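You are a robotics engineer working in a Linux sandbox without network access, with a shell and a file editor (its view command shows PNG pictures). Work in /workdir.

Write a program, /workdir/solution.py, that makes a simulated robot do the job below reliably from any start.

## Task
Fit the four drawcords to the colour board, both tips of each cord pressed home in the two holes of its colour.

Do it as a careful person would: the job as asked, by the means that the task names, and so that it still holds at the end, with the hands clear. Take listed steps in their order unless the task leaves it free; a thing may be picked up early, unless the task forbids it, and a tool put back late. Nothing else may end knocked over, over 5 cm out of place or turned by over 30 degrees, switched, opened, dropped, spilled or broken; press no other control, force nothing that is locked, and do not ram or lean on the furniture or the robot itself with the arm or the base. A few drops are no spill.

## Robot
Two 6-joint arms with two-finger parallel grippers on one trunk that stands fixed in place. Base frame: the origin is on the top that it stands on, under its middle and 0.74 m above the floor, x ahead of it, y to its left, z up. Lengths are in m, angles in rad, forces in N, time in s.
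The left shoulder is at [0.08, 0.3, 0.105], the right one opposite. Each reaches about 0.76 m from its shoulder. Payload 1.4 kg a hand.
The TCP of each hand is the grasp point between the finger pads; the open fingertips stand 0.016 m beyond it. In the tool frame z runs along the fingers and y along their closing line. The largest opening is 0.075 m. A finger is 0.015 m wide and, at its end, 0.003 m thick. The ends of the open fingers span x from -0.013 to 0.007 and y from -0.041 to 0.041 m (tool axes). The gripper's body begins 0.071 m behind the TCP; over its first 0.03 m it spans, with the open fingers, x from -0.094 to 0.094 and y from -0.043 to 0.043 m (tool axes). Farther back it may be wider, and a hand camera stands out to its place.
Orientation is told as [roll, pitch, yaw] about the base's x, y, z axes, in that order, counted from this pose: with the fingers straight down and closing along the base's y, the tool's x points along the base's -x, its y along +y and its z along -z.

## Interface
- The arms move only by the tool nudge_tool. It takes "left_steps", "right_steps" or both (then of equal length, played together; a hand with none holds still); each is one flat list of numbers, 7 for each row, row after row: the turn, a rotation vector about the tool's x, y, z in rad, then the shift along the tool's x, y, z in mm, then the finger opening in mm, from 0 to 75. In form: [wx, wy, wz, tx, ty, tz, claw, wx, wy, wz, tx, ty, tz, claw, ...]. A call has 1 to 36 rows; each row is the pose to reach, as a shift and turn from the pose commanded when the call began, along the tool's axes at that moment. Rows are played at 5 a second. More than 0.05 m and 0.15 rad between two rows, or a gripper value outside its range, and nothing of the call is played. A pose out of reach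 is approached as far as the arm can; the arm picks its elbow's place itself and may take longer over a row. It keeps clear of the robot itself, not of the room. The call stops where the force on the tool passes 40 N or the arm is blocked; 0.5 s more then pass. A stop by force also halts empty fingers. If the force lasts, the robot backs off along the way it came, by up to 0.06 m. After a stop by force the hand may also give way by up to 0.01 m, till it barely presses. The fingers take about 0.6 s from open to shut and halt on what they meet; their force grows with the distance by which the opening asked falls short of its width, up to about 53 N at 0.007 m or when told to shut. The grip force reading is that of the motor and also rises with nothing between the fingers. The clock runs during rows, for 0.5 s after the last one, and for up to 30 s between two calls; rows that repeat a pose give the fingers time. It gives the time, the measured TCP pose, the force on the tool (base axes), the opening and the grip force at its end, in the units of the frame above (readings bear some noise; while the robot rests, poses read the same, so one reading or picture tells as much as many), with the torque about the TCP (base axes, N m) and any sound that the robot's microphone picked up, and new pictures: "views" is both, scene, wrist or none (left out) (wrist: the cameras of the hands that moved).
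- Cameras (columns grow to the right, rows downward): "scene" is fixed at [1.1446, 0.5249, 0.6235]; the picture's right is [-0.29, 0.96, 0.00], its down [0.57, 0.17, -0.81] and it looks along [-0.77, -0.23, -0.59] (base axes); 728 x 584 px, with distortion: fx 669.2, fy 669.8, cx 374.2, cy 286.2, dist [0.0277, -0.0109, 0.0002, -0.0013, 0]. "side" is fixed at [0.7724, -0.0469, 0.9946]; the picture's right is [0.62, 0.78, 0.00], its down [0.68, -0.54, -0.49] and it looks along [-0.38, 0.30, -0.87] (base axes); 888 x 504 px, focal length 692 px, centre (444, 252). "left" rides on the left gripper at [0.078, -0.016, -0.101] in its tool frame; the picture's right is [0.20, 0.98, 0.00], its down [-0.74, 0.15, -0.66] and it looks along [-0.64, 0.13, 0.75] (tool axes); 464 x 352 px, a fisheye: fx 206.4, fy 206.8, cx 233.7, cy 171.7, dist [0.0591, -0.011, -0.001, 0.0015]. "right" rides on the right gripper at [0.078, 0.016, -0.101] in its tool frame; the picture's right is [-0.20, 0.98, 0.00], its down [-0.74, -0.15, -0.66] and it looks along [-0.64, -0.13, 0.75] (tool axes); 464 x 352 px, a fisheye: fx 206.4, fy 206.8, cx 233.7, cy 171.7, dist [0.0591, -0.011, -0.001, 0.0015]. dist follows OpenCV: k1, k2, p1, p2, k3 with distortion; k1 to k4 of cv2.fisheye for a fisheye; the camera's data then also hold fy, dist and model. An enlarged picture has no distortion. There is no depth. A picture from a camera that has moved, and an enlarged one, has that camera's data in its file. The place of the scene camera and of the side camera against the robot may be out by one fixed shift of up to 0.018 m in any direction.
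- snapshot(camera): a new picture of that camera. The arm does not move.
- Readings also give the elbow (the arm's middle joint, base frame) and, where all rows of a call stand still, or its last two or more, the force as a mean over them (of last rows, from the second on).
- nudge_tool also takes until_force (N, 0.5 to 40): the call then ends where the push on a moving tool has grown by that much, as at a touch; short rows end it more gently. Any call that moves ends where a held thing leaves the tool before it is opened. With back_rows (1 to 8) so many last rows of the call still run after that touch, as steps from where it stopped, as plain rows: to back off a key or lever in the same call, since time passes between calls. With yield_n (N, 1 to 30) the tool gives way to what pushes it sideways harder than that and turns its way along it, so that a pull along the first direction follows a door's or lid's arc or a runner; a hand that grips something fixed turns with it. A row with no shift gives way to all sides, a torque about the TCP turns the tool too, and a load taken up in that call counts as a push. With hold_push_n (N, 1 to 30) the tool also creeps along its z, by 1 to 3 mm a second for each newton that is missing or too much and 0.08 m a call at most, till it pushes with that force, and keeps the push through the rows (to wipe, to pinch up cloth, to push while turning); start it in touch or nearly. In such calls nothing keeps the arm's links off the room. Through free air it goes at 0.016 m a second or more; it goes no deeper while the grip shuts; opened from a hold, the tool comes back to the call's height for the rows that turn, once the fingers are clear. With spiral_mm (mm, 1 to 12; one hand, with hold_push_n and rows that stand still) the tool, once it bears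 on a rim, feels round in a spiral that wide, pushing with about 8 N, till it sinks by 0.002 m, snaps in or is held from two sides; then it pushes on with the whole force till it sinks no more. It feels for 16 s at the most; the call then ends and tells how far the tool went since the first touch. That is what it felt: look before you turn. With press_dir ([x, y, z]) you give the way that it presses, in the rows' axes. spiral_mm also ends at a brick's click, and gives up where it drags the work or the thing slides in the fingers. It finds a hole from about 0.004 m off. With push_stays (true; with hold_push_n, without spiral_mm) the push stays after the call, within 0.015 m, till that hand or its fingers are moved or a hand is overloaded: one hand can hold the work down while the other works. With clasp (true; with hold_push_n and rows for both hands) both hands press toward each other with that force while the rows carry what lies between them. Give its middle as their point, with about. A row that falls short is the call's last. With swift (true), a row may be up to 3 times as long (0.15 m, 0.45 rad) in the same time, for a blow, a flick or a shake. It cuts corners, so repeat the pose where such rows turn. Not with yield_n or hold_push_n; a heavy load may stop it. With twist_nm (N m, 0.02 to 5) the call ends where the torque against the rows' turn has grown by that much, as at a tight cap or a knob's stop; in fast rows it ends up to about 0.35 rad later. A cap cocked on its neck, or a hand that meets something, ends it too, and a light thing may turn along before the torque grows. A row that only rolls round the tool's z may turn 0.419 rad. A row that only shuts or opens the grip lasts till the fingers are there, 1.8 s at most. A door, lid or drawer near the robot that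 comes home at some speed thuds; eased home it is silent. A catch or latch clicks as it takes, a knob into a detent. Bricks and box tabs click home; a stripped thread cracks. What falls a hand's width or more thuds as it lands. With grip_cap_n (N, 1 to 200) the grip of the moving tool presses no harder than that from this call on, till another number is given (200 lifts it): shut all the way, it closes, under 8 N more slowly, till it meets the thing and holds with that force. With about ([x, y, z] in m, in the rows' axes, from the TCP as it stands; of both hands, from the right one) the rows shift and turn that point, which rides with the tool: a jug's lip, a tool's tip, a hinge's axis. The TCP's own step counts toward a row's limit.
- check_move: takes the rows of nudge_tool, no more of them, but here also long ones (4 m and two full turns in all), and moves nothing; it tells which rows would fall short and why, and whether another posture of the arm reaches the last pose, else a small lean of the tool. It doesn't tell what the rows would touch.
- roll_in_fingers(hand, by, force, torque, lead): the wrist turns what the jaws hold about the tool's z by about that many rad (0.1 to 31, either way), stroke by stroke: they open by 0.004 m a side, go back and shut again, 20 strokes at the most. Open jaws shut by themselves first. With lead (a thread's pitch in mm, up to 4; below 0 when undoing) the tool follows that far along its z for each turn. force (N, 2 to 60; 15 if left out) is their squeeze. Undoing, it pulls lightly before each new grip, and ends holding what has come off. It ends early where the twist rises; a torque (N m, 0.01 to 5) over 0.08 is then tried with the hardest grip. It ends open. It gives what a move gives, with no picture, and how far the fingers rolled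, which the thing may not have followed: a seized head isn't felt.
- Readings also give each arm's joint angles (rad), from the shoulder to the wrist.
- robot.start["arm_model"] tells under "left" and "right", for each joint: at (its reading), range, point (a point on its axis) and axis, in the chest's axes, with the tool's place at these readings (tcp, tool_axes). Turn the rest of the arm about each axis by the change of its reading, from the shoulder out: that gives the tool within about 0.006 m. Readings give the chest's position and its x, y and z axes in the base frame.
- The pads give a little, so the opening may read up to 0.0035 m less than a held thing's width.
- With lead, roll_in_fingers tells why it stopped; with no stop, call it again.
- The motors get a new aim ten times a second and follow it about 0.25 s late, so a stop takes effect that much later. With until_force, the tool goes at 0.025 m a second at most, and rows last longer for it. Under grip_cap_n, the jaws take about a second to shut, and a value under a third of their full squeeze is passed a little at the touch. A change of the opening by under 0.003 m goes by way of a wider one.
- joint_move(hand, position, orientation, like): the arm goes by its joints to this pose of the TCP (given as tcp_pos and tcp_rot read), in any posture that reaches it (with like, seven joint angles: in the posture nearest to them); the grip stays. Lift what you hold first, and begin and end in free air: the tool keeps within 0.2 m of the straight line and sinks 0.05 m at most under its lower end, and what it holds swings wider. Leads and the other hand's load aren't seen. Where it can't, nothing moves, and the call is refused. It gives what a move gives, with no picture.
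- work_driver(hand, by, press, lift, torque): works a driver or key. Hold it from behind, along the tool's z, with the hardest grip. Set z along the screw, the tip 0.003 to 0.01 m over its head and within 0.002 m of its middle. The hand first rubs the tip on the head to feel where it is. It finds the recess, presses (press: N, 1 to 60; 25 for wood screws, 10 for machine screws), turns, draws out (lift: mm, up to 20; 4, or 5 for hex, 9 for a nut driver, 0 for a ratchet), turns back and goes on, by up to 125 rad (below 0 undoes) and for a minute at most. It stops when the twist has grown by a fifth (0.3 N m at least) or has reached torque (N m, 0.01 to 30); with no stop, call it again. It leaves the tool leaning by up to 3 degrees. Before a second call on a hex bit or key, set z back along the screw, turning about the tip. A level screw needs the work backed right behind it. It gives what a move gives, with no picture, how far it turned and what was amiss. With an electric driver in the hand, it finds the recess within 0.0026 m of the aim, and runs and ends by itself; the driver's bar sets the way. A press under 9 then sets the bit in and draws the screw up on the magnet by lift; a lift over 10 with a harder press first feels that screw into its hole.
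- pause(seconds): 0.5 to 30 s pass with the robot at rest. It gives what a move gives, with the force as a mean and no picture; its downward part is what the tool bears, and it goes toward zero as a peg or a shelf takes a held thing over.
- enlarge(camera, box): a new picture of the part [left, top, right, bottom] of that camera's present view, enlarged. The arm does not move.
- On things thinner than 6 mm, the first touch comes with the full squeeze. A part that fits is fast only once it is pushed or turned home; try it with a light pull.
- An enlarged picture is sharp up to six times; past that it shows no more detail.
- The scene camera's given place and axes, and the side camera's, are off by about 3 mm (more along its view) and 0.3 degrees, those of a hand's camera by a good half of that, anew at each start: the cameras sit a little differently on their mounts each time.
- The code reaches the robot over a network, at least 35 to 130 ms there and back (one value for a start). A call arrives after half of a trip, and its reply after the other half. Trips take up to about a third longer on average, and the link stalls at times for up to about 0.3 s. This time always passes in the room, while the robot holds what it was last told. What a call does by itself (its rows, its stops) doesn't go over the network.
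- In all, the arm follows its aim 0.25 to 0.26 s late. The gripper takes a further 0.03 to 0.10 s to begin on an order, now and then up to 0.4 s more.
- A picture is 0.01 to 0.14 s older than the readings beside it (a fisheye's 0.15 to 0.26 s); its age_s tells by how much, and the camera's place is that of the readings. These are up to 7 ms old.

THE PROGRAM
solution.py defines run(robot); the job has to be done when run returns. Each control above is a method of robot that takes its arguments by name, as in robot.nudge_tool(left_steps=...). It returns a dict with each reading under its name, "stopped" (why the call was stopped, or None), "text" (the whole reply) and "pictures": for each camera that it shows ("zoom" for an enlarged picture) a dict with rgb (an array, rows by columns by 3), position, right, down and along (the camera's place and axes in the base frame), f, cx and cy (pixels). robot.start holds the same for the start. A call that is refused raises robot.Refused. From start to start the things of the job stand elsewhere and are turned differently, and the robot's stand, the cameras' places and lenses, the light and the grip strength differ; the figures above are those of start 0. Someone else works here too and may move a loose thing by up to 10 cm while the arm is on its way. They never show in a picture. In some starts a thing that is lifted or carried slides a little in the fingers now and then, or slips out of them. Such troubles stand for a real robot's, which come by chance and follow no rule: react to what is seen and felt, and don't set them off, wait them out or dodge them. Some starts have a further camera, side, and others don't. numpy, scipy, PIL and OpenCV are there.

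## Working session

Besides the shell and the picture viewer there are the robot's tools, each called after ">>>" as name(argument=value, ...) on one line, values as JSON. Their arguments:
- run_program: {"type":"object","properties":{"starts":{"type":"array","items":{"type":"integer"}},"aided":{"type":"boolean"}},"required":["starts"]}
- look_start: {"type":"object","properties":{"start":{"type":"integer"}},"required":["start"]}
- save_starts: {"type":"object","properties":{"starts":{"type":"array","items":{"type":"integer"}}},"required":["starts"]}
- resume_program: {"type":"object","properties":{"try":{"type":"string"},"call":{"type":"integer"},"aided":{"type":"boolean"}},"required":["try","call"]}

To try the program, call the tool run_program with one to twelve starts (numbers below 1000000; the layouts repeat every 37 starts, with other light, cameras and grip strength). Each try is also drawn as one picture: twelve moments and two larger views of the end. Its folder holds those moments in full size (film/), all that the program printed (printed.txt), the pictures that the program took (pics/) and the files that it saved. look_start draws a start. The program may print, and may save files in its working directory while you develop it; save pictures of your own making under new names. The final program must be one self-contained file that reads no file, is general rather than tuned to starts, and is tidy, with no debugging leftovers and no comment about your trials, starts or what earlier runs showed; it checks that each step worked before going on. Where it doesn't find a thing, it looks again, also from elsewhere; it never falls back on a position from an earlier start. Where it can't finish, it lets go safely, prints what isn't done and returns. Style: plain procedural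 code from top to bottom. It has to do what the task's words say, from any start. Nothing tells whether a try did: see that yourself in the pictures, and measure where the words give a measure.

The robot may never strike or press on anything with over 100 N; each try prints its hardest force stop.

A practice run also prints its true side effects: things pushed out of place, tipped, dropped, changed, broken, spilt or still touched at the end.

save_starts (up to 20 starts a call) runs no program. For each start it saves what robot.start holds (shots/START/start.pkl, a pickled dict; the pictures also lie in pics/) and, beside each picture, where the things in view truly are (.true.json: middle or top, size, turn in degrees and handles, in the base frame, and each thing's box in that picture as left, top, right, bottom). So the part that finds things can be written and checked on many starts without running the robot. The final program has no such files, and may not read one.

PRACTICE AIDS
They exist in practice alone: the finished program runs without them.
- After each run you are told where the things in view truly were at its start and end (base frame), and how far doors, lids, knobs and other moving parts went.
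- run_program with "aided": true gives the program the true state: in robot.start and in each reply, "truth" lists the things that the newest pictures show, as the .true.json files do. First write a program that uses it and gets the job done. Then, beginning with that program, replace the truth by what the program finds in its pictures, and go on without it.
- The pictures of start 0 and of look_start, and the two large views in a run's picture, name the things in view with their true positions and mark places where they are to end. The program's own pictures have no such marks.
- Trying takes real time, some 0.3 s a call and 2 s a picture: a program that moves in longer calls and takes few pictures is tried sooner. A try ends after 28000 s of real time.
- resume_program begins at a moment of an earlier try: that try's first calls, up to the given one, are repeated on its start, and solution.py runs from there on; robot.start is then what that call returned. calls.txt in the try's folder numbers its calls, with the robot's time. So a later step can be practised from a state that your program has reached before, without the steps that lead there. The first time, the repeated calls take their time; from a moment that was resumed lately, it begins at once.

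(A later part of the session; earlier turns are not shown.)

```bash
cd /workdir; sed -n 1,480p src/p8_task.py
```

```text
# ---------------------------------------------------------------- looking for a cord

def free_holes(colour):
    return [k for k in (2 * colour, 2 * colour + 1) if k not in S.seated]


def lane(colour):
    """The free direction from a colour's inner hole in which its cord can lie until the second tip is taken."""
    hole, azimuths = HOLES[2 * colour + 1] * [1, 1, 0], np.arange(30, 81, 5) * DEG
    patch = np.stack(combinations(np.arange(.1, LANE + .01, .012), [-.02, 0, .02], [0]), 1)
    patch = hole + patch @ turn(UP, azimuths).transpose(0, 2, 1)
    cost = (azimuths - 68 * DEG) ** 2 + 10 * np.maximum(.02 - cell(S.open_table, patch).min(1), 0)
    cost += 10 * np.maximum(.025 - cKDTree(other_cords(colour)).query(patch)[0].min(1), 0)
    return azimuths[cost.argmin()]


def places_round(place, reach, heights, step=.003):
    span = np.arange(-reach, reach + step / 2, step)
    return np.stack(combinations(place[0] + span, place[1] + span, np.arange(*heights, step)), 1)


def close_views(place, radius):
    """Enlarged views of a place from the fixed cameras and, if it is near, from the hand's."""
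    views = list(S.fixed.values())
    if np.linalg.norm(camera_pose(S.q)[0] - place) < .33:
        views.append(hand_view())
    return [zoom for zoom in (enlarged(view, place, radius) for view in views) if zoom]


def viewpoint(place, azimuth, slope, nearest=.2):
    """Motor angles from which the hand's camera sees a place, as nearly as may be toward an azimuth at a slope from plumb."""
    turns, lean, distance, ahead, aside = combinations(np.arange(-105, 106, 15) * DEG, np.r_[-60:-15:10, 0:35:15] * DEG,
                                                       [nearest, nearest + .06], [-.5, -.2], [-.3, .1, .5])
    R = leaning(outward(place) + turns, lean)
    sight = apply(R, unit(np.c_[ahead, aside, np.ones(len(R))]))
    p = place - sight * distance[:, None] - R @ S.mount[0]
    q = motor_angles(p, R)
    rigid, soft = clearances(p, R, S.opening)
    astray = np.linalg.norm(sight - heading(azimuth) * np.sin(slope) + UP * np.cos(slope), axis=1)
    cost = 10 * (spare(q) < .04) + 10 * (rigid < .02) + 100 * (.03 - soft) + 2 * distance + 2 * astray + .3 * abs(aside - .1)
    return within_range(q[np.argmin(cost + .12 * abs(q - S.q).sum(1))])


def stand_back(aside=0.):
    """Draw the arm up and back, out of the cameras' way."""
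    out = outward(np.zeros(3))
    travel(reaching(turn(UP, out) @ [-.13, aside, .23], leaning(out + 3 * aside, 25 * DEG)))


def chart_cords(views):
    """Add to S.lying the places where these views show the cords that have no tip in the board."""
    places = table_grid()[S.open_table > -.01]
    places[:, 2] = surface(places) + CORD_RADIUS
    offsets = abs(places[:, None, :2] - HOLES[:, :2])
    printed = (np.linalg.norm(offsets, axis=2) < RING + .004) | (offsets < [.005, .045]).all(2) & (abs(places[:, 1:2]) < .045)
    for colour in range(4):
        for view in views if len(free_holes(colour)) == 2 else []:
            near = np.linalg.norm(places - view['position'], axis=1) < (.4 if view['camera'] == 'left' else 9)
            near = places[near & ~printed[:, 2 * colour:2 * colour + 2].any(1)]
            S.lying[colour] = np.r_[S.lying[colour], near[sample(colour_mask(view, colour), project(view, near), 0) > 0]]


def overview(aside=0.):
    """Chart the loose cords anew. Gives the views: those of the fixed cameras, the hand's, and enlarged parts."""
    stand_back(aside)
    views = fixed_views() + [hand_view()]
    tiles = [enlarged(view, np.array([*xy, 0]), .16) for view in views[:-1] for xy in ((-.22, -.05), (0, -.06), (.22, -.05), (.07, .16))]
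    views += [tile for tile in tiles if tile]
    S.lying = [np.zeros((0, 3))] * 4
    chart_cords(views[len(S.fixed):])
    D_chart()  #D
    return views


def other_cords(colour):
    return np.concatenate([np.full((1, 3), 9.)] + [points for k, points in enumerate(S.lying) if k != colour])


def lies_on_board(colour):
    points = S.lying[colour]
    return len(np.unique(points[(abs(points[:, :2]) < BOARD_HALF - .006).all(1)], axis=0)) > 15


def length_needed(colour, places):
    """The least length of a cord on the board that passes through each place."""
    return sum(np.linalg.norm(places - HOLES[k] - UP * (SHOULDER + PIN_END), axis=1) if k in S.seated else places[:, 2] - .07
               for k in (2 * colour, 2 * colour + 1))


def trace_cords(views):
    """Set S.shapes to the places that these views, from different sides, show the cords on the board to fill."""
    places = np.stack(combinations(np.arange(-.22, .3, .004), np.arange(-.19, .28, .004), np.arange(.005, .21, .004)), 1)
    places = places[places[:, 2] > surface(places) + .003]
    colours = sorted({k // 2 for k in S.seated})
    hits, sights, shown = np.zeros((len(places), len(colours))), np.zeros((len(places), len(colours), 3)), np.zeros(len(places))
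    for view in views if colours else []:
        u, sight = project(view, places), places - view['position']
        ground = sample(view['pale'], u, 0)
        misses = np.stack([map_coordinates(cv2.distanceTransform(np.uint8(colour_mask(view, colour) == 0), cv2.DIST_L2, 3),
                                           u.T[::-1], order=0, cval=1e4) for colour in colours], 1)
        misses *= np.linalg.norm(sight, axis=1, keepdims=True) / view['f']
        hits += np.where(misses < .002, 1, -99 * (ground[:, None] & (misses > .003)))
        sights += (misses < .002)[..., None] * unit(sight)[:, None]
        shown += ((u > 0) & (u < view['label'].shape[::-1])).all(1)
        possible = (hits >= 0).any(1)
        places, hits, sights, shown = places[possible], hits[possible], sights[possible], shown[possible]
    filled = (hits >= np.maximum(2, .55 * shown[:, None])) & (np.linalg.norm(sights, axis=2) < .96 * hits)
    for colour, mask in zip(colours, filled.T):
        points = places[mask & (length_needed(colour, places) < CORD_LENGTH + .012)]
        groups = np.unique(np.floor(points / .008), axis=0, return_inverse=True)[1].ravel()
        if len(points) > 40:
            S.shapes[colour] = np.array([points[groups == i].mean(0) for i in range(groups.max() + 1)])


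def look_round(place):
    """Trace the cords on the board from three sides. Gives the wide views, and enlarged ones of what is near a place."""
    wide, close = [], []
    for azimuth in (50, -20, -95):
        travel(viewpoint(place, azimuth * DEG, 32 * DEG, .27))
        wide.append(hand_view())
        close.append(enlarged(wide[-1], place, .1))
        if len(wide) == 2:
            fixed = [enlarged(view, place + UP * .04, .15) for view in S.fixed.values()]
    wide, close = ([view for view in views + fixed if view] for views in (wide, close))
    trace_cords(wide)
    D_shapes(wide)  #D
    return wide, close


def examine(colour, place, azimuths):
    """The loose tips of a colour round a place, looked at toward one azimuth after another until their poses are sure.

    An azimuth of None leaves the arm where it is.
    """
    places = places_round(place, .069, (.006, max(place[2] + .02, .065)))
    places = places[(places[:, 2] > surface(places) + .002) & (places[:, 2] < np.maximum(surface(places) + .038, place[2] + .02))]
    views, tips = [], []
    for azimuth in azimuths:
        if azimuth is not None:
            travel(viewpoint(place, azimuth, 35 * DEG))
        views = [view for view in views if view['camera'] == 'left'] + close_views(place, .08)
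        tips = find_tips(views, colour, places, resting if colour in S.shapes else lying_flat)
        D_tips('examine', views, tips)  #D
        if any(map(seen_in_depth, tips)) or (azimuth is not None and not tips):
            break
    sure = []
    for tip in tips:
        if seen_in_depth(tip):
            sure.append(tip)
        elif colour not in S.shapes and tip.centre[2] < .009 and abs(tip.axis[2]) < .2:
            tip.axis = unit(tip.axis * [1, 1, 0])
            sure.append(tip)
    return sure or tips


def find_second_tip(colour):
    """The loose tip of a cord whose other tip is seated, or None."""
    wide, close = look_round(HOLES[2 * colour + 1] + [.03, .075, 0])
    places = S.shapes[colour]
    tips = [tip for tip in find_tips(close, colour, places, resting) if seen_in_depth(tip)]
    D_tips('second', close, tips)  #D
    for rough in [] if tips else find_tips(wide, colour, places, resting)[:2]:
        tips = tips or examine(colour, rough.centre, outward(rough.centre) + np.array([-70, 0, 70]) * DEG)
    tips = tips or locate(colour, overview())
    if tips:
        S.shapes[colour] = places[np.linalg.norm(places - tips[0].centre, axis=1) > .028]
    return tips[0] if tips else None


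def locate(colour, views):
    """The loose tips of a cord: by these views, then with the arm out of the way on either side, then from all round."""
    table = table_grid()[S.open_table > -.03]
    table[:, 2] = surface(table) + TIP_RADIUS
    axes = turn(UP, outward(np.zeros(3)))
    spots = [axes @ [*xy, 0] for xy in ((0, 0), (-.1, -.2), (.15, -.1), (.22, .1), (0, .2), (-.15, -.05))]
    for attempt in range(3 + len(spots)):
        if attempt > 2:
            travel(viewpoint(spots[attempt - 3], outward(spots[attempt - 3]), 20 * DEG))
            views = [hand_view()]
            chart_cords(views)
        elif attempt:
            views = overview(.13 * (-1) ** attempt)
        found = []
        for k, view in enumerate(views):
            if k < len(S.fixed) or not found:
                near = np.linalg.norm(table - view['position'], axis=1) < (.35 if view['camera'] == 'left' else 9)
                found += find_tips([view], colour, table[near], lying_flat)
        found.sort(key=lambda tip: tip.cost)
        D_tips('rough', [], found)  #D
        tips = []
        for _ in range(2):
            if found and len(tips) < 2:
                place = np.mean([tip.centre for tip in found if np.linalg.norm(tip.centre - found[0].centre) < .07], 0)
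                found = [tip for tip in found if np.linalg.norm(tip.centre - place) > .06]
                azimuths = [None] if tips else [None, *(outward(place) + np.array([0, 70, -70]) * DEG)]
                tips += examine(colour, place, azimuths)
        if tips:
            return tips[:2]
    return []


# ---------------------------------------------------------------- gripping

def stands(thing):
    return thing.axis[2] < -.5


def slant_of(axis):
    """The angle from the fingers to an axis in tool axes; positive where it runs off away from the camera."""
    return np.arctan2(-axis[..., 0], axis[..., 2])


def fingertip_gap(thing, p, R):
    """How far the fingertips, shut on a thing, are above the ground under it."""
    corners = [(p + R @ [x, side * thing.radius, .0155])[..., 2] for x in (-.005, .0055) for side in (-1, 1)]
    return np.min(corners, 0) - surface(thing.centre)


def grip_place(thing, R):
    """The TCP that puts the pads on the back of a tip's straight part, or on a cord, the fingertips just off the ground."""
    along = np.interp(abs(slant_of(thing.axis @ R)), np.array([34, 39, 55, 70]) * DEG, [-.006, -.0085, -.0085, -.003])
    p = thing.centre + (thing.radius == TIP_RADIUS) * along[..., None] * thing.axis - R @ PAD
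    return p + UP * np.clip(.0005 - fingertip_gap(thing, p, R), 0, .012)[..., None]


def grips(thing, slants):
    """Reachable, clear tool poses that take a tip or a piece of cord between the pads, each with a cost."""
    standing, limp = stands(thing), thing.radius == CORD_RADIUS
    most_skew = 22 if standing else 62 if limp and thing.colour not in S.shapes else 11
    opening, way = WIDE if standing or limp else OPEN, .06 if standing else .035
    turns, lean, tilt = combinations(np.arange(0, 360, 10) * DEG, np.arange(-50, 51, 5) * DEG, np.arange(-30, 31, 10) * DEG)
    R = turn(UP, np.arctan2(thing.axis[1], thing.axis[0]) + turns) @ turn([1, 0, 0], tilt) @ turn([0, 1, 0], -lean) @ np.diag([-1., 1, -1])
    slant, skew = slant_of(thing.axis @ R), np.arcsin(np.minimum(abs(R[:, :, 1] @ thing.axis), 1))
    p = grip_place(thing, R)
    back = unit(UP * (not standing) - R[:, :, 2] * (standing or limp))
    room = np.minimum(spare(motor_angles(p, R)), spare(motor_angles(p + way * back, R)))
    cost = (3 if standing else .5 if limp else 6) * skew ** 2 + (.5 if standing else 3) * tilt ** 2 + np.maximum(.2 - room, 0)
    keep = (slant > slants[0]) & (slant < slants[1]) & (skew < most_skew * DEG) & (room > .01)
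    p, R, back, slant, cost = p[keep], R[keep], back[keep], slant[keep], cost[keep]
    if not keep.any():
        return []
    for distance in np.linspace(0, way, 4):
        rigid, soft = clearances(p + distance * back, R, opening)
        cost += np.where(rigid > .0015, 20 * np.maximum(.005 - rigid, 0) + 15 * np.maximum(.01 - soft, 0), np.inf)
    ends = p[:, None] + np.stack(combinations([-.005, .007], [-opening / 2 - .003, opening / 2 + .003], [.016]), 1) @ R.transpose(0, 2, 1)
    edge = (abs(ends[..., :2]) - BOARD_HALF).max(2) + np.maximum(ends[..., 2] - BOARD_TOP, 0)
    cost += 50 * np.maximum(.008 - edge.min(1), 0) * (surface(thing.centre) == 0)
    own = S.lying[thing.colour]
    aside = np.linalg.norm(np.cross(own - thing.centre, thing.axis), axis=1) > 2 * thing.radius + .008
    for clutter, across in ((own[aside | limp], [-1, 1]), (other_cords(thing.colour), np.linspace(-1, 1, 7))):
        jaws = np.stack(combinations([-.002, .006], np.multiply(across, opening / 2 + .002), [.014]), 1)
        gap = cKDTree(clutter).query(p[:, None] + jaws @ R.transpose(0, 2, 1))[0].min(1)
        cost += 100 * np.maximum(.005 - gap, 0)
    for place, axes in S.failed:
        cost += .3 * (np.linalg.norm(p - place, axis=1) < .015) * (np.linalg.norm(rotvec(R @ axes.T), axis=1) < .25)
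    return [SimpleNamespace(thing=thing, p=p[i], R=R[i], back=back[i], way=way, opening=opening, slant=slant[i], cost=cost[i])
            for i in np.nonzero(np.isfinite(cost))[0]]


def seating_grip(tips):
    """The best grip from which one of these tips can go straight into a hole, or None."""
    options = [grip for tip in tips for grip in grips(tip, (14 * DEG, 43 * DEG))]
    for grip in options:
        grip.cost += 4 * (grip.slant - 32 * DEG) ** 2
    return min((grip for grip in options if grip.cost < 1.5), key=lambda grip: grip.cost, default=None)


def upright_grip(tip, hole):
    """The best grip on a tip on the board that needs little turning to press it into a hole, or None."""
    axis = np.array([-np.sin(32 * DEG), 0, np.cos(32 * DEG)])
    pose = seating_pose(SimpleNamespace(centre=PAD + .006 * axis, axis=axis), hole)
    options = [grip for grip in grips(tip, (10 * DEG, 46 * DEG)) if pose and grip.R[:, 1] @ pose.R[:, 1] > np.cos(55 * DEG)]
    for grip in options:
        grip.cost += 3 * (grip.slant - 30 * DEG) ** 2 + .3 * np.linalg.norm(rotvec(grip.R @ pose.R.T))
    return min(options, key=lambda grip: grip.cost, default=None)


def look_again(thing):
    """The thing as it is seen with the hand over it, placed for the hand's error there; None if it has gone."""
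    if hasattr(thing, 'tip'):
        tip = look_again(thing.tip)
        return tip and neck(tip)
    if thing.radius == CORD_RADIUS:
        view = hand_view()
        if thing.colour in S.shapes:
            return SimpleNamespace(**dict(vars(thing), centre=thing.centre + .005 * hand()[1][:, 2] - S.error))
        near = places_round(thing.centre, .012, (thing.centre[2], thing.centre[2] + .0005), .001)
        near = near[sample(view['label'], project(view, near), 0) == thing.colour + 1]
        return SimpleNamespace(**dict(vars(thing), centre=near.mean(0) - S.error)) if len(near) > 25 else None
    stay = near_to(thing.centre, thing.axis, *((.002, .07) if stands(thing) else ()))
    views = close_views(thing.centre, .03)
    tip = views and fit_tip(views, thing.colour, thing.centre, thing.axis, lambda c, a: stay(c, a) + resting(c, a) * (not stands(thing)))
    D_tips('again', views, [tip] if views else [])  #D
    if not views or tip.bare.max() > .35 or tip.proof.max() < (.1 if stands(thing) else .28):
        return None
    if np.linalg.norm(tip.centre - thing.centre) > .012 or tip.axis @ thing.axis < .96:
        return None
    tip.centre = tip.centre + tip.shifts[-1] * (views[-1]['camera'] == 'left') - S.error
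    return tip


def neck(tip):
    """The piece of cord just behind a tip."""
    return SimpleNamespace(colour=tip.colour, radius=CORD_RADIUS, centre=tip.centre - .026 * tip.axis, axis=tip.axis, tip=tip)


def take(grip):
    """Go to a grip, look once more, and close the fingers. Gives what is held, in tool axes, or None."""
    D_say('take', grip.thing.radius, 'slant', round(grip.slant / DEG), 'cost', round(grip.cost, 2), np.round(grip.R[:, 2], 2), mm(grip.p))  #D
    R, S.opening = grip.R, grip.opening
    arrived = travel(motor_angles(grip.p + grip.way * grip.back, R))
    thing = arrived and look_again(grip.thing)
    if not thing:
        return None
    p = grip_place(thing, R)
    low = fingertip_gap(thing, p, R) < .002
    # Beside the board the fingers come down wide of its edge and close in at the end.
    beside = (p - np.clip(p, [*-BOARD_HALF, -9], [*BOARD_HALF, 9])) * (surface(thing.centre) == 0)
    wide = unit(beside) * .006 * (np.linalg.norm(beside) < .028 and grip.opening == WIDE)
    if np.linalg.norm(creep(p + wide + .02 * grip.back, R)) > .0025:
        creep(p + wide + .015 * grip.back, R)
    if wide.any():
        straight(p + wide, R, .25, 0)
    straight(p - UP * .004 * low, R, .25)
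    D_state('down', p)  #D
    if (hand()[0] - p) @ grip.back > .005:
        straight(p + grip.way * grip.back, R, rest=0)
        return None
    if thing.radius == CORD_RADIUS:
        set_fingers(.0065)
    width = set_fingers(0 if thing.radius == TIP_RADIUS else PINCH)
    D_state('shut', p)  #D
    if abs(width - (.011 if thing.radius == TIP_RADIUS else .003)) > .0024:
        D_shot('missed', p, .08)  #D
        let_go(grip.back)
        return None
    tcp, R = hand()
    if low:
        tcp[2] = p[2]
    return SimpleNamespace(colour=thing.colour, centre=(thing.centre - tcp) @ R * [1, 0, 1],
                           axis=unit(thing.axis @ R * [1, 0, 1]), width=width)


def still_held(held):
    return abs(S.reply['left_opening'] - held.width) < .002


def ease():
    play([S.q + S.lag.mean(0)], .5)


def let_go(back=None):
    """Ease off, open the fingers a little and draw them away, backward unless told otherwise."""
    ease()
    set_fingers(OPEN)
    p, R = hand()
    straight(p + .07 * (-R[:, 2] if back is None else back), R, rest=0)


def lift(height):
    p, R = hand()
    straight(p * [1, 1, 0] + UP * height, R, .7, 0)


# ---------------------------------------------------------------- laying a cord where its tips can be gripped

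def cord_pieces(colour, points, reach):
    """Short, nearly straight pieces of a cord that fills these places."""
    pieces = []
    for point in points:
        near = points[np.linalg.norm(points - point, axis=1) < reach]
        if len(near) < 7 or any(np.linalg.norm(piece.centre - point) < .012 for piece in pieces):
            continue
        spread, axes = np.linalg.eigh(np.cov(near.T))
        if spread[2] > 4 * spread[1] and np.linalg.norm(near.mean(0) - point) < reach / 4:
            pieces.append(SimpleNamespace(colour=colour, centre=near.mean(0), axis=axes[:, 2], radius=CORD_RADIUS))
    return pieces


def lying_pieces(tip):
    """Pieces of the cord that lies by this tip, flat on the table."""
    points = S.lying[tip.colour]
    distance = np.linalg.norm(points - tip.centre, axis=1)
    return cord_pieces(tip.colour, points[(distance > .05) & (distance < .2) & (abs(points[:, :2]) > BOARD_HALF + .02).any(1)], .012)


def turned_over(tip, piece):
    """A tip as it comes to lie when its cord is turned over about a piece of it."""
    R = turn(unit(piece.axis * [1, 1, 0]), np.pi)
    centre = piece.centre + R @ (tip.centre - piece.centre)
    return SimpleNamespace(colour=tip.colour, centre=np.r_[centre[:2], TIP_RADIUS], axis=R @ tip.axis)


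def laying_way(grip, tips):
    """The TCP's way down to a grip that lets the hanging tips land first and draws the rest of the cord out flat."""
    hanging = [tip.centre - grip.p for tip in tips if tip is not grip.thing]
    away = (np.mean(hanging or [np.zeros(3)], 0) + .04 * tips[0].axis) * [1, 1, 0]
    height = .21 if grip.thing.radius == TIP_RADIUS else .165
    t = np.linspace(0, 1, 9)[:, None]
    return grip.p + away * (1 - np.sin(t * np.pi / 2)) + UP * (.003 + height * (1 - t))


def lay_out(grip, tips):
    """The way and the tool's axes that lay a gripped cord on free table with a tip easy to grip, and their cost; or None."""
    tip = grip.thing if grip.thing.radius == TIP_RADIUS else tips[0]
    span = np.arange(-.27, .28, .015)
    x, y, azimuth = combinations(span, span[span > 0], np.arange(-90, 91, 15) * DEG)
    goal = np.c_[x, y, x * 0 + TIP_RADIUS]
    cost = azimuth ** 2 * .3 + np.hypot(x, y)
    azimuth = azimuth + outward(goal)
    R = turn(UP, azimuth - np.arctan2(tip.axis[1], tip.axis[0]))
    shift = goal - R @ (tip.centre * [1, 1, 0] + UP * (TIP_RADIUS + surface(grip.thing.centre)))
    later = spare(motor_angles(goal + UP * .004, leaning(azimuth, 50 * DEG + 0 * azimuth)))
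    cost += 3 * np.maximum(.25 - later, 0) + (later < .05)
    room = [spare(motor_angles(R @ grip.p + shift + UP * height, R @ grip.R)) for height in (0, .1)]
    cost += np.maximum(.2 - np.min(room, 0), 0)
    patch = np.stack(combinations(np.arange(-.15, .041, .019), np.arange(-.025, .026, .0125), [0]), 1)
    patch = goal[:, None] + patch @ turn(UP, azimuth).transpose(0, 2, 1)
    others = np.array([other.centre for other in tips]) @ R.transpose(0, 2, 1) + shift[:, None]
    patch = np.concatenate([patch, others, (R @ grip.p + shift)[:, None]], 1)
    keep = (np.min(room, 0) > .02) & (cell(S.open_table, patch).min(1) > .03)
    off_board = (abs(patch[..., :2]) - BOARD_HALF).max(2).min(1)
    keep &= off_board > .025
    if not keep.any():
        return None
    cost = (cost + 10 * np.maximum(.05 - off_board, 0))[keep]
    cost += 30 * np.maximum(.035 - cKDTree(other_cords(tip.colour)).query(patch[keep])[0].min(1), 0)
    best = cost.argsort()[:400]
    R, shift, cost, way = R[keep][best], shift[keep][best], cost[best], laying_way(grip, tips)
    for place in (*way[::2], grip.p - .07 * grip.R[:, 2]):
        rigid, soft = clearances(R @ place + shift + UP * .003, R @ grip.R, OPEN)
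        cost += 50 * np.maximum(.003 - rigid, 0) + 15 * np.maximum(.025 - soft, 0)
    i = cost.argmin()
    return SimpleNamespace(grip=grip, way=way @ R[i].T + shift[i], R=R[i] @ grip.R, cost=cost[i] + grip.cost)


def lay_down(plan, held):
    lift(HANGING)
    travel(reaching(np.r_[plan.way[0, :2], HANGING], plan.R), HANGING, pace=.7)
    if still_held(held):
        go(reaching(plan.way, plan.R), .5)
    let_go()
    D_shot('laid', plan.way[-1], .16)  #D


def put_down(held):
    """Lay a cord that hangs from a held tip on free table, or let go if there is none."""
    R, axis = leaning(0., 45 * DEG), np.array([1., 0, 0])
    tips = [SimpleNamespace(colour=held.colour, radius=TIP_RADIUS, centre=axis + UP * TIP_RADIUS + R[:, 1] * apart, axis=axis)
            for apart in (0, .045)]
    plan = still_held(held) and lay_out(SimpleNamespace(thing=tips[0], p=grip_place(tips[0], R) + UP * .003, R=R, cost=0), tips)
    if plan:
        lay_down(plan, held)
        S.failed.append((plan.way[-1], plan.R))
    else:
        let_go()


def crowded(tips):
    """Whether a cord's tips lie too close together for a finger to go between them."""
    return len(tips) > 1 and np.linalg.norm(tips[0].centre - tips[1].centre) < .021


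def shift_cord(tips):
    """Move a whole cord, by a tip or else by the cord near its middle. Tells whether a way to do so was found.

    A cord whose pins point upward is turned over on the way.
    """
    upturned = np.mean([tip.axis[2] for tip in tips]) > .1
    options = []
    for thing in tips + lying_pieces(tips[0]):
        limp, offsets = thing.radius == CORD_RADIUS, np.array([tip.centre for tip in tips]) - thing.centre
        flips = upturned and limp and abs(thing.axis @ unit(offsets.mean(0))) < .6
        for slants in ((30 * DEG, 150 * DEG), (-150 * DEG, -30 * DEG)):
            found = grips(thing, slants)
            for grip in found:
                rising = clearances(grip.p + UP * np.array([[.06], [.1], [.14]]), np.tile(grip.R, (3, 1, 1)), OPEN)[1]
                grip.cost += 15 * np.maximum(.015 - rising, 0).sum() + .5 * (1 + grip.R[2, 2]) - flips
                grip.cost += .7 - 4 * min(*np.linalg.norm(offsets, axis=1), .13) if limp else crowded(tips)
                grip.tips = [turned_over(tip, thing) for tip in tips] if flips else tips
```

```bash
cd /workdir; sed -n 481,975p src/p8_task.py
```

```text
            options += sorted(found, key=lambda grip: grip.cost)[:1]
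    options.sort(key=lambda grip: grip.cost)
    plans = [plan for plan in (lay_out(grip, grip.tips) for grip in options[:10]) if plan]
    if not plans:
        return False
    plan = min(plans, key=lambda plan: plan.cost)
    D_say('shift to', mm(plan.way[-1]), 'from', mm(plan.way[0]), 'cost', round(plan.cost, 2), plan.grip.tips is not tips)  #D
    held = take(plan.grip)
    S.failed.append((plan.grip.p, plan.grip.R))
    if held:
        lay_down(plan, held)
    return True


# ---------------------------------------------------------------- fitting a tip

def pin_of(held):
    return held.centre + PIN_END * held.axis


def pin_place(held):
    p, R = hand()
    return p + S.error + R @ pin_of(held)


def hand_for(held, place, R):
    """The TCP that puts a held tip's pin at a place."""
    return place - S.error - R @ pin_of(held)


def bring_pin(held, place, R, rest=2):
    return straight(hand_for(held, place, R), R, .4, rest)


def seating_pose(held, hole, before=None):
    """The tool's axes for pressing a held tip into a hole, or None. Stays near the given axes if any."""
    slant = slant_of(held.axis)
    azimuths, slack = combinations(np.arange(-180, 180, 5) * DEG, np.array([0, 1.5, 3, 5]) * DEG)
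    R = leaning(azimuths, np.sign(slant) * slack - slant)
    p = HOLES[hole] - UP * (PIN_END - SHOULDER) - R @ pin_of(held)
    room = np.minimum(spare(motor_angles(p, R)), spare(motor_angles(p + UP * .06, R)) + .03)
    rigid, soft = clearances(p, R, OPEN, hole // 2)
    cost = 100 * np.maximum(.004 - rigid, 0) + 10 * np.maximum(.015 - soft, 0) + 2 * slack + 20 * slack ** 2 + np.maximum(.25 - room, 0)
    cost += .3 * R[:, 0, 1] ** 2
    if before is not None:
        turned = np.linalg.norm(rotvec(R @ before.T), axis=1)
        cost += .2 * turned
    cost[(room < .03) | (rigid < -.003) | (R[:, 0, 2] < 0)] = np.inf
    i = cost.argmin()
    return SimpleNamespace(R=R[i], cost=cost[i]) if cost[i] < 100 else None


def beside_hole(hole, R):
    return HOLES[hole] * [1, .7, 1] - R[:, 2] * [.02, .02, 0]


def over_hole(held, hole, R):
    """The TCP that holds a tip over the board beside a hole."""
    return hand_for(held, beside_hole(hole, R) + UP * .018, R)


def draw_in(held, hole, R):
    """Let a held cord's other tip down at the far end of its lane, and lay the cord from there to its inner hole."""
    landing = HOLES[hole] * [1, 1, 0] + (LANE + .005) * heading(lane(held.colour))
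    azimuth = outward(landing) - 10 * DEG
    start = landing + .05 * heading(azimuth) + UP * HANGING
    lift(HANGING)
    travel(reaching(start, leaning(azimuth, 50 * DEG)), HANGING, pace=.7)
    if still_held(held):
        lift(HANGING - .04)
        end = over_hole(held, hole, R) + UP * .01
        glide(bow(hand()[0], (.25 * landing + .75 * end) * [1, 1.3, 0] + UP * .16, end), motor_angles(end, R))
    return still_held(held)


def push(held, place, R, force):
    """Send the pin to a depth of its own length under a place, and push on by a force. Gives how far down it is."""
    home = motor_angles(hand_for(held, place - UP * (PIN_END - SHOULDER), R), R)
    p, axes, _, _ = chain(home + errors().offset)
    per_newton = -jacobian(home + errors().offset, p + axes @ pin_of(held))[2] / STIFFNESS
    play([home + S.trail + force * per_newton], .15)
    return BOARD_TOP - pin_place(held)[2]


def aim(held, place, R, heights):
    """Bring the pin down over a place, correcting on the way until it is there."""
    for height in heights:
        creep(hand_for(held, place + UP * height, R), R)
        if height < .005 and np.linalg.norm((pin_place(held) - place)[:2]) < .0008:
            break
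    S.trail = np.clip(S.command - S.q, -1.5 * LAG, 1.5 * LAG)


def look_in_hand(held):
    """Measure how the tip sits in the fingers, given how far out its pin stands."""
    p, R = hand()
    views = close_views(p + R @ held.centre, .03)
    p, R = hand()
    p = p + S.error
    stay, pin = near_to(p + R @ held.centre, R @ held.axis, .003, .1), pin_place(held)

    def between_pads(centres, axes):
        misses = (centres - p) @ R[:, 1] / .0012, axes @ R[:, 1] / .03, (centres[:, 2] + PIN_END * axes[:, 2] - pin[2]) / .0015
        return stay(centres, axes) + .03 * sum(miss ** 2 for miss in misses)

    tip = fit_tip(views, held.colour, p + R @ held.centre, R @ held.axis, between_pads)
    D_tips('in hand', views, [tip], (held, p, R))  #D
    if tip.proof.max() > .15:
        held.centre, held.axis = (tip.centre - p) @ R, tip.axis @ R


def feel_board(held, place, R):
    """Touch the board with the pin, which tells how far out the pin stands."""
    aim(held, place, R, (.01,))
    for _ in range(2):
        depth = push(held, place, R, 5)
        D_say('touch', mm(depth), S.reply['left_force'])  #D
        held.centre = held.centre + (UP * (depth - GIVE)) @ R
        if depth < .007:
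            break
    bring_pin(held, place + UP * .006, R)


def sweep_round(held, hole, R):
    """Push any cord that lies by a hole aside with the pin."""
    t = np.linspace(0, 1, 25)[1:]
    way = HOLES[hole] + UP * .002 + heading(4 * np.pi * t) * np.minimum(.036 * t, .018)[:, None]
    aim(held, HOLES[hole], R, (.008, .003))
    go(reaching(hand_for(held, way, R), R), .3, 0)
    D_shot('swept', HOLES[hole], .06)  #D


def press_home(held, hole, R, offsets):
    """Try the pin at these offsets from where the hole is seen; once it sinks in, press till it snaps."""
    S.snapped = False
    for k, offset in enumerate(offsets):
        place = HOLES[hole] + offset
        if k == 0:
            bring_pin(held, place + UP * .008, R)
            hand_view()
        aim(held, place, R, (.006, .004, .003, .003, .003))
        D_pin('aim', held, hole)  #D
        for force in (5, 12, 18, 25):
            depth = push(held, place, R, force)
            D_pin(f'press {force}', held, hole)  #D
            if S.snapped or depth < GIVE + .0015:
                break
        if S.snapped or not still_held(held) or depth > GIVE + .0015:
            break
        bring_pin(held, place + UP * .005, R, rest=0)
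    return S.snapped


def seat(held, hole, R):
    """Seat a tip that is held near its hole; looks and feels anew after a miss."""
    ring = heading(np.arange(6) * 60 * DEG)
    for attempt, offsets in enumerate(([0], [0, *ring * .0022], [0, *ring * .004])):
        straight(over_hole(held, hole, R), R, .4, 0)
        if not still_held(held):
            return False
        feel_board(held, beside_hole(hole, R), R)
        look_in_hand(held)
        pose = still_held(held) and seating_pose(held, hole, R)
        if not pose:
            return False
        R = pose.R
        D_say('seating', hole, np.round(R[:, 2], 2), round(pose.cost, 2))  #D
        if hole in S.pressed or attempt == 2:
            sweep_round(held, hole, R)
        if press_home(held, hole, R, offsets):
            S.seated.add(hole)
            return True
        ease()
        bring_pin(held, pin_place(held) * [1, 1, 0] + UP * (BOARD_TOP + .012), R)
    return False


def fit_first(held):
    """Seat the tip by which a cord is held in its inner hole, with the other left lying in its lane."""
    hole = 2 * held.colour + 1
    pose = seating_pose(held, hole)
    if not (pose and draw_in(held, hole, pose.R) and seat(held, hole, pose.R)):
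        put_down(held)
        return False
    let_go()
    S.lying[held.colour] = np.zeros((0, 3))
    guess_shape(held.colour)
    return True


def swing_to(held, p, R):
    """Take a tip whose cord is fast at the other end to a pose, by way of the air over that end if it has far to go or turn."""
    fast = HOLES[free_holes(held.colour)[0] ^ 1]
    start, goal = hand()[0], reaching(p, R)
    if np.linalg.norm(p - start) < .13 and abs(goal - S.q)[5] < 1.2 and min(p[1], start[1]) > BOARD_HALF[1]:
        glide(bow(start, (start + p) / 2 + UP * .06, p), goal)
        return
    if abs(goal - S.q)[5] < .9 and abs(start[0] - fast[0]) < .035 and 0 < start[1] - fast[1] < .1 and p[1] < 0:
        raised = np.r_[start[:2], p[2]]
        glide(np.r_[np.linspace(start, raised, 4)[1:], bow(raised, (raised + p) / 2 - [.09, 0, 0], p)], goal)
        return
    top = fast + [0, .01, .16]
    above = motor_angles(top, leaning(outward(top) + 25 * DEG, 45 * DEG))
    glide(bow(start, np.r_[start[:2], top[2] - .015], top), np.r_[above[:5], (2 * S.q[5] + goal[5]) / 3])
    glide(np.linspace(top, top, 5), np.r_[above[:5], (S.q[5] + 3 * goal[5]) / 4])
    glide(bow(top, np.r_[p[:2], top[2] - .03], p), goal)


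def resting_pose(colour, centre, axis):
    """The tool's pose that lays a tip, held so, at the end of its lane, with a cost; or None."""
    if 2 * colour in S.seated:
        return None
    direction, slant = lane(colour), slant_of(axis)
    azimuths = np.arange(-20, 101, 10) * DEG
    R = laying(azimuths, slant)
    p = HOLES[2 * colour + 1] * [1, 1, 0] + LANE * heading(direction) + UP * (TIP_RADIUS + .002) - R @ centre
    room = np.minimum(spare(motor_angles(p, R)), spare(motor_angles(p + UP * .04, R)))
    rigid, soft = clearances(p + UP * .002, R, OPEN, colour)
    cost = .4 * (azimuths + .2) ** 2 + 3 * np.maximum(.15 - room, 0) + 100 * np.maximum(.003 - rigid, 0) + 5 * np.maximum(.015 - soft, 0)
    cost[(room < 0) | (rigid < -.005)] = np.inf
    i = cost.argmin()
    return SimpleNamespace(p=p[i], R=R[i], cost=cost[i]) if np.isfinite(cost[i]) else None


def lay_in_lane(held):
    """Lay a cord's second tip flat at the end of its lane, and let go."""
    pose = still_held(held) and resting_pose(held.colour, held.centre, held.axis)
    if pose:
        swing_to(held, pose.p + UP * .015, pose.R)
        straight(pose.p, pose.R, .3)
    let_go()
    guess_shape(held.colour)
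    return bool(pose)


def moving_grip(tip):
    """The best grip by which a cord's second tip can be laid in its lane, or None."""
    options = []
    for thing in (tip, neck(tip)):
        for slants in ((40 * DEG, 130 * DEG), (-125 * DEG, -55 * DEG)):
            options += sorted(grips(thing, slants), key=lambda grip: grip.cost)[:15]
    for grip in options:
        pose = resting_pose(tip.colour, (grip.thing.centre - grip.p) @ grip.R, grip.thing.axis @ grip.R)
        grip.cost += .3 * (grip.thing is not tip) + (pose.cost if pose else np.inf)
    return min((grip for grip in options if grip.cost < 3), key=lambda grip: grip.cost, default=None)


def fit_second(held, hole):
    """Seat a cord's second tip; if that fails, it is laid back in its lane."""
    pose = seating_pose(held, hole)
    if pose:
        swing_to(held, over_hole(held, hole, pose.R), pose.R)
    if not (pose and seat(held, hole, pose.R)):
        lay_in_lane(held)
        return False
    let_go()
    guess_shape(held.colour)
    return True


def take_seated(hole, rise=0.):
    """Grip a tip that stands in a hole; it counts as loose from then on. Gives what is held, or None."""
    colour, centre = hole // 2, HOLES[hole] + UP * (SHOULDER + rise)
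    S.seated.remove(hole)
    S.shapes[colour] = S.shapes[colour][np.linalg.norm(S.shapes[colour] - centre, axis=1) > .028]
    grip = upright_grip(SimpleNamespace(colour=colour, radius=TIP_RADIUS, centre=centre, axis=-UP), hole)
    if not grip:
        return None
    held = take(grip)
    S.failed.append((grip.p, grip.R))
    return held


def pull_out(hole):
    """Draw a seated tip out of the board again. Gives what is held, or None."""
    held = take_seated(hole)
    if held:
        p, R = hand()
        straight(p + UP * .04, R, .25)
        if still_held(held):
            S.popped = False
            if hole ^ 1 not in S.seated:
                del S.shapes[held.colour]
            return held
        let_go()
    S.seated.add(hole)
    return None


def seat_anew(hole):
    """Draw out a tip that will not go home, and put it straight back."""
    held = pull_out(hole)
    pose = held and seating_pose(held, hole, hand()[1])
    if pose:
        seat(held, hole, pose.R)
    if held:
        let_go()
        guess_shape(held.colour)


def press_again(hole, rise):
    """Press home a tip that stands raised in its hole."""
    held = take_seated(hole, rise)
    if held:
        S.trail = S.lag.mean(0)
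        push(held, pin_place(held) * [1, 1, 0] + UP * BOARD_TOP, hand()[1], 15)
        D_pin('pressed again', held, hole)  #D
        let_go()
    S.seated.add(hole)


# ---------------------------------------------------------------- keeping fitted cords off the other holes

def lean_away(colour, hole):
    """Pinch a fitted cord near the top of its arch, and carry that over to the side away from a hole."""
    hinge, options = np.array([HOLES[2 * colour, 0], 0, BOARD_TOP + SHOULDER + PIN_END]), []
    S.leant.append(colour)
    for piece in cord_pieces(colour, S.shapes[colour], .016):
        piece.reach = np.linalg.norm((piece.centre - hinge)[::2])
        options += [piece] if length_needed(colour, piece.centre[None]) < CORD_LENGTH else []
    options = [grip for piece in sorted(options, key=lambda piece: -piece.reach)[:8]
               for slants in ((30 * DEG, 150 * DEG), (-150 * DEG, -30 * DEG)) for grip in grips(piece, slants)]
    if not options:
        return
    grip = min(options, key=lambda grip: grip.cost - 10 * grip.thing.reach + 2 * grip.R[2, 2])
    held = take(grip)
    S.failed.append((grip.p, grip.R))
    if held:
        x, y, z = grip.thing.centre - hinge
        angles = np.linspace(np.arctan2(x, z), np.copysign(35 * DEG, hinge[0] - HOLES[hole, 0]), 9)[1:]
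        radius = .9 * min(grip.thing.reach, .11)
        way = hinge + np.c_[radius * np.sin(angles), np.linspace(y, 0, 9)[1:], radius * np.cos(angles)]
        go(reaching(way - grip.R @ PAD, grip.R), .5)
        D_shot('leant')  #D
        let_go()


def clear_holes(colour):
    """Lean a fitted cord away from this colour's empty holes, where a tip would pinch it. Tells whether there was one."""
    for hole in free_holes(colour):
        for other, points in S.shapes.items():
            beyond = (points[:, 0] - HOLES[hole, 0]) * np.sign(HOLES[hole, 0] - HOLES[2 * other, 0]) > .005
            near = np.linalg.norm(points - HOLES[hole], axis=1) < .035
            if not free_holes(other) and S.leant.count(other) < 3 and (near | beyond).sum() > 3:
                lean_away(other, hole)
                look_round(UP * .03)
                return True
    return False


# ---------------------------------------------------------------- the job

def start_cord(colour, misses):
    """Seat a loose cord's first tip, or else bring that nearer: clear the board of another cord, or shift this one.

    Tells whether it got on; None if there is no way to.
    """
    if clear_holes(colour):
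        return True
    views = overview()
    for other in range(4):
        tips = locate(other, views) if other != colour and lies_on_board(other) and S.cleared.count(other) < 3 else []
        if tips and shift_cord(tips):
            S.cleared.append(other)
            return True
    tips = locate(colour, views)
    if not tips:
        return None
    grip = seating_grip(tips)
    if (not grip or misses > (0 if crowded(tips) else 1)) and shift_cord(tips):
        return True
    if not grip:
        return None
    held = take(grip)
    S.failed.append((grip.p, grip.R))
    return bool(held) and fit_first(held)


def finish_cord(colour, hole, shift):
    """Seat a cord's second tip, or else lay it where it is easier to grip.

    Tells whether it got on; None if there is no way to.
    """
    tip = find_second_tip(colour)
    if clear_holes(colour):
        return True
    grip = tip and seating_grip([tip])
    other = tip and (shift or not grip or grip.cost > .8) and moving_grip(tip)
    if other and grip and not shift and other.cost > grip.cost + .3:
        other = None
    if not (other or grip):
        return None
    held = take(other or grip)
    S.failed.append(((other or grip).p, (other or grip).R))
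    return bool(held) and (lay_in_lane(held) if other else fit_second(held, hole))


def fit_cord(colour):
    """Work on one cord until both its tips are in, or until no way is left.

    If the second tip cannot be had, the first is drawn out and the cord laid out anew.
    """
    misses = 0
    for _ in range(18):
        holes = free_holes(colour)
        if not holes:
            return
        if len(holes) == 2:
            got_on = start_cord(colour, misses)
            if got_on is None:
                return
        else:
            got_on = finish_cord(colour, holes[0], misses > 1) if misses < 4 else None
            if got_on is None:
                held = pull_out(holes[0] ^ 1)
                got_on = bool(held) and fit_first(held)
        misses = 0 if got_on else misses + 1
        if S.popped:
            return


def rise_of(hole, views):
    """How much higher the views show a hole's tip to stand than one that is pressed home; infinite if it is not in the hole."""
    colour, home = hole // 2, HOLES[hole] + UP * SHOULDER
    stay = near_to(home, -UP, .003, .05)
    tip = fit_tip(views, colour, home, -UP, lambda centres, axes: stay(centres, axes) + 200 * np.maximum(home[2] - .0005 - centres[:, 2], 0))
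    mouth = HOLES[hole] + np.concatenate([heading(np.arange(8) * np.pi / 4) * radius for radius in (.001, .003)])
    hidden = max((sample(view['label'], project(view, mouth), 0) == colour + 1).mean() for view in views)
    D_tips(f'check {hole} {hidden:.2f} {mm(tip.centre[2] - home[2])}', views, [tip])  #D
    there = hidden > .85 and tip.bare.max() < .2 and (abs(tip.centre - home) < .0035).all()
    return tip.centre[2] - home[2] if there else np.inf


def check_board():
    """Look at every tip that was heard to snap in: one that is out counts as loose again, one that stands proud is pressed anew.

    If that does not help, a cord may be pinched under it, and it is seated anew.
    """
    while True:
        S.popped, S.proud = False, {}
        views = look_round(UP * .03)[1]
        for hole in sorted(S.seated):
            S.seated.remove(hole)
            rise = rise_of(hole, views)
            if rise < np.inf:
                S.seated.add(hole)
            if PROUD < rise < np.inf:
                S.proud[hole] = rise
        S.shapes = {colour: shape for colour, shape in S.shapes.items() if len(free_holes(colour)) < 2}
        hole = next((hole for hole in S.proud if S.pressed.count(hole) < 3), None)
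        if hole is None:
            return
        S.pressed.append(hole)
        if S.pressed.count(hole) == 2:
            seat_anew(hole)
        else:
            press_again(hole, S.proud[hole])


def fit_all():
    """Fit one cord after another, and check the whole board after each."""
    failures = [0] * 4
    for _ in range(20):
        # The hand leans toward the board's green end when it presses, so the far colours go first.
        waiting = [colour for colour in (3, 2, 1, 0) if free_holes(colour) and failures[colour] < 4]
        if not waiting:
            break
        colour = min(waiting, key=lambda colour: failures[colour] // 2)
        fit_cord(colour)
        check_board()
        failures[colour] += bool(free_holes(colour))
    stand_back()


def run(robot):
    begin(robot)
    try:
        if find_board() and survey():
            fit_all()
        else:
            print('The colour board was not found.')
    except robot.Refused as refusal:
        print(f'The robot refused a call: {refusal}')
        robot.nudge_tool(left_steps=[0, 0, 0, 0, 0, 0, OPEN * 1000] * 4 + [0, 0, 0, 0, 0, -40, OPEN * 1000])
    for colour, name in enumerate(COLOURS):
        if free_holes(colour):
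            print(f"Not done: {len(free_holes(colour))} of the {name} cord's tips are not in the board.")
    for hole in S.proud:
        print(f'Not done: a tip of the {COLOURS[hole // 2]} cord is in its hole but not pressed fully home.')
    if len(S.seated) == len(HOLES) and not S.proud:
        print('Done: all four cords are fitted.')
```

```bash
cd /workdir; cat dev/build.sh; cat dev/tr.sh; cat dev/ev.sh; cat dev/e12.py; ls runs/031_start179; grep -n -i "thud" runs/031_start179/trace.txt runs/031_start179/calls.txt | head
```

```text
#!/bin/bash
# build.sh side|noside|mix shots [extra file]
cd /workdir
case $1 in side) W="True";; noside) W="False";; *) W="int(robot.start['pictures']['scene']['rgb'].sum())%2==0";; esac
{ cat src/p[1-8]*.py; echo "SHOOT=$2"; echo "def WITH_SIDE(robot): return $W"; cat dev/log.py; [ -n "$3" ] && cat $3; } > solution.py
python3 -m pyflakes solution.py 2>/dev/null | grep -v redefinition | head
#!/bin/bash
# short trace
grep -v "\] press \|\] aim \|\] chart\|\] seating\|\] shut\|\] touch\|heard: snap" /workdir/runs/$1/trace.txt | sed 's/ | .*was/ was/; s/\] in hand 1 [^ ]* [^ ]* [^ ]* az[^ ]*/] hand/; s/\.0\b//g; s/, /,/g; s/  */ /g' | cut -c1-${2:-130}
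#!/bin/bash
# events of a run
for d in /workdir/runs/$1_start*; do echo "== $(basename $d) takes $(grep -c '\] take' $d/trace.txt)"; grep -h "pop\|thud\|left the\|pressed again\|second 0\|blocked\|out of reach\|True$\|Error\|rough 0" $d/trace.txt | sed 's/stopped in //; s/(left hand): //; s/; the commanded.*//' | cut -c1-110; done
CAP=900
calls.txt
film
film.png
fits0.jpg
fits1.jpg
fits2.jpg
log.pkl
pics
printed.txt
shots0.jpg
shots1.jpg
solution.py
trace.txt
runs/031_start179/trace.txt:38:   ! 148 213.6 None ['heard: thud']
```

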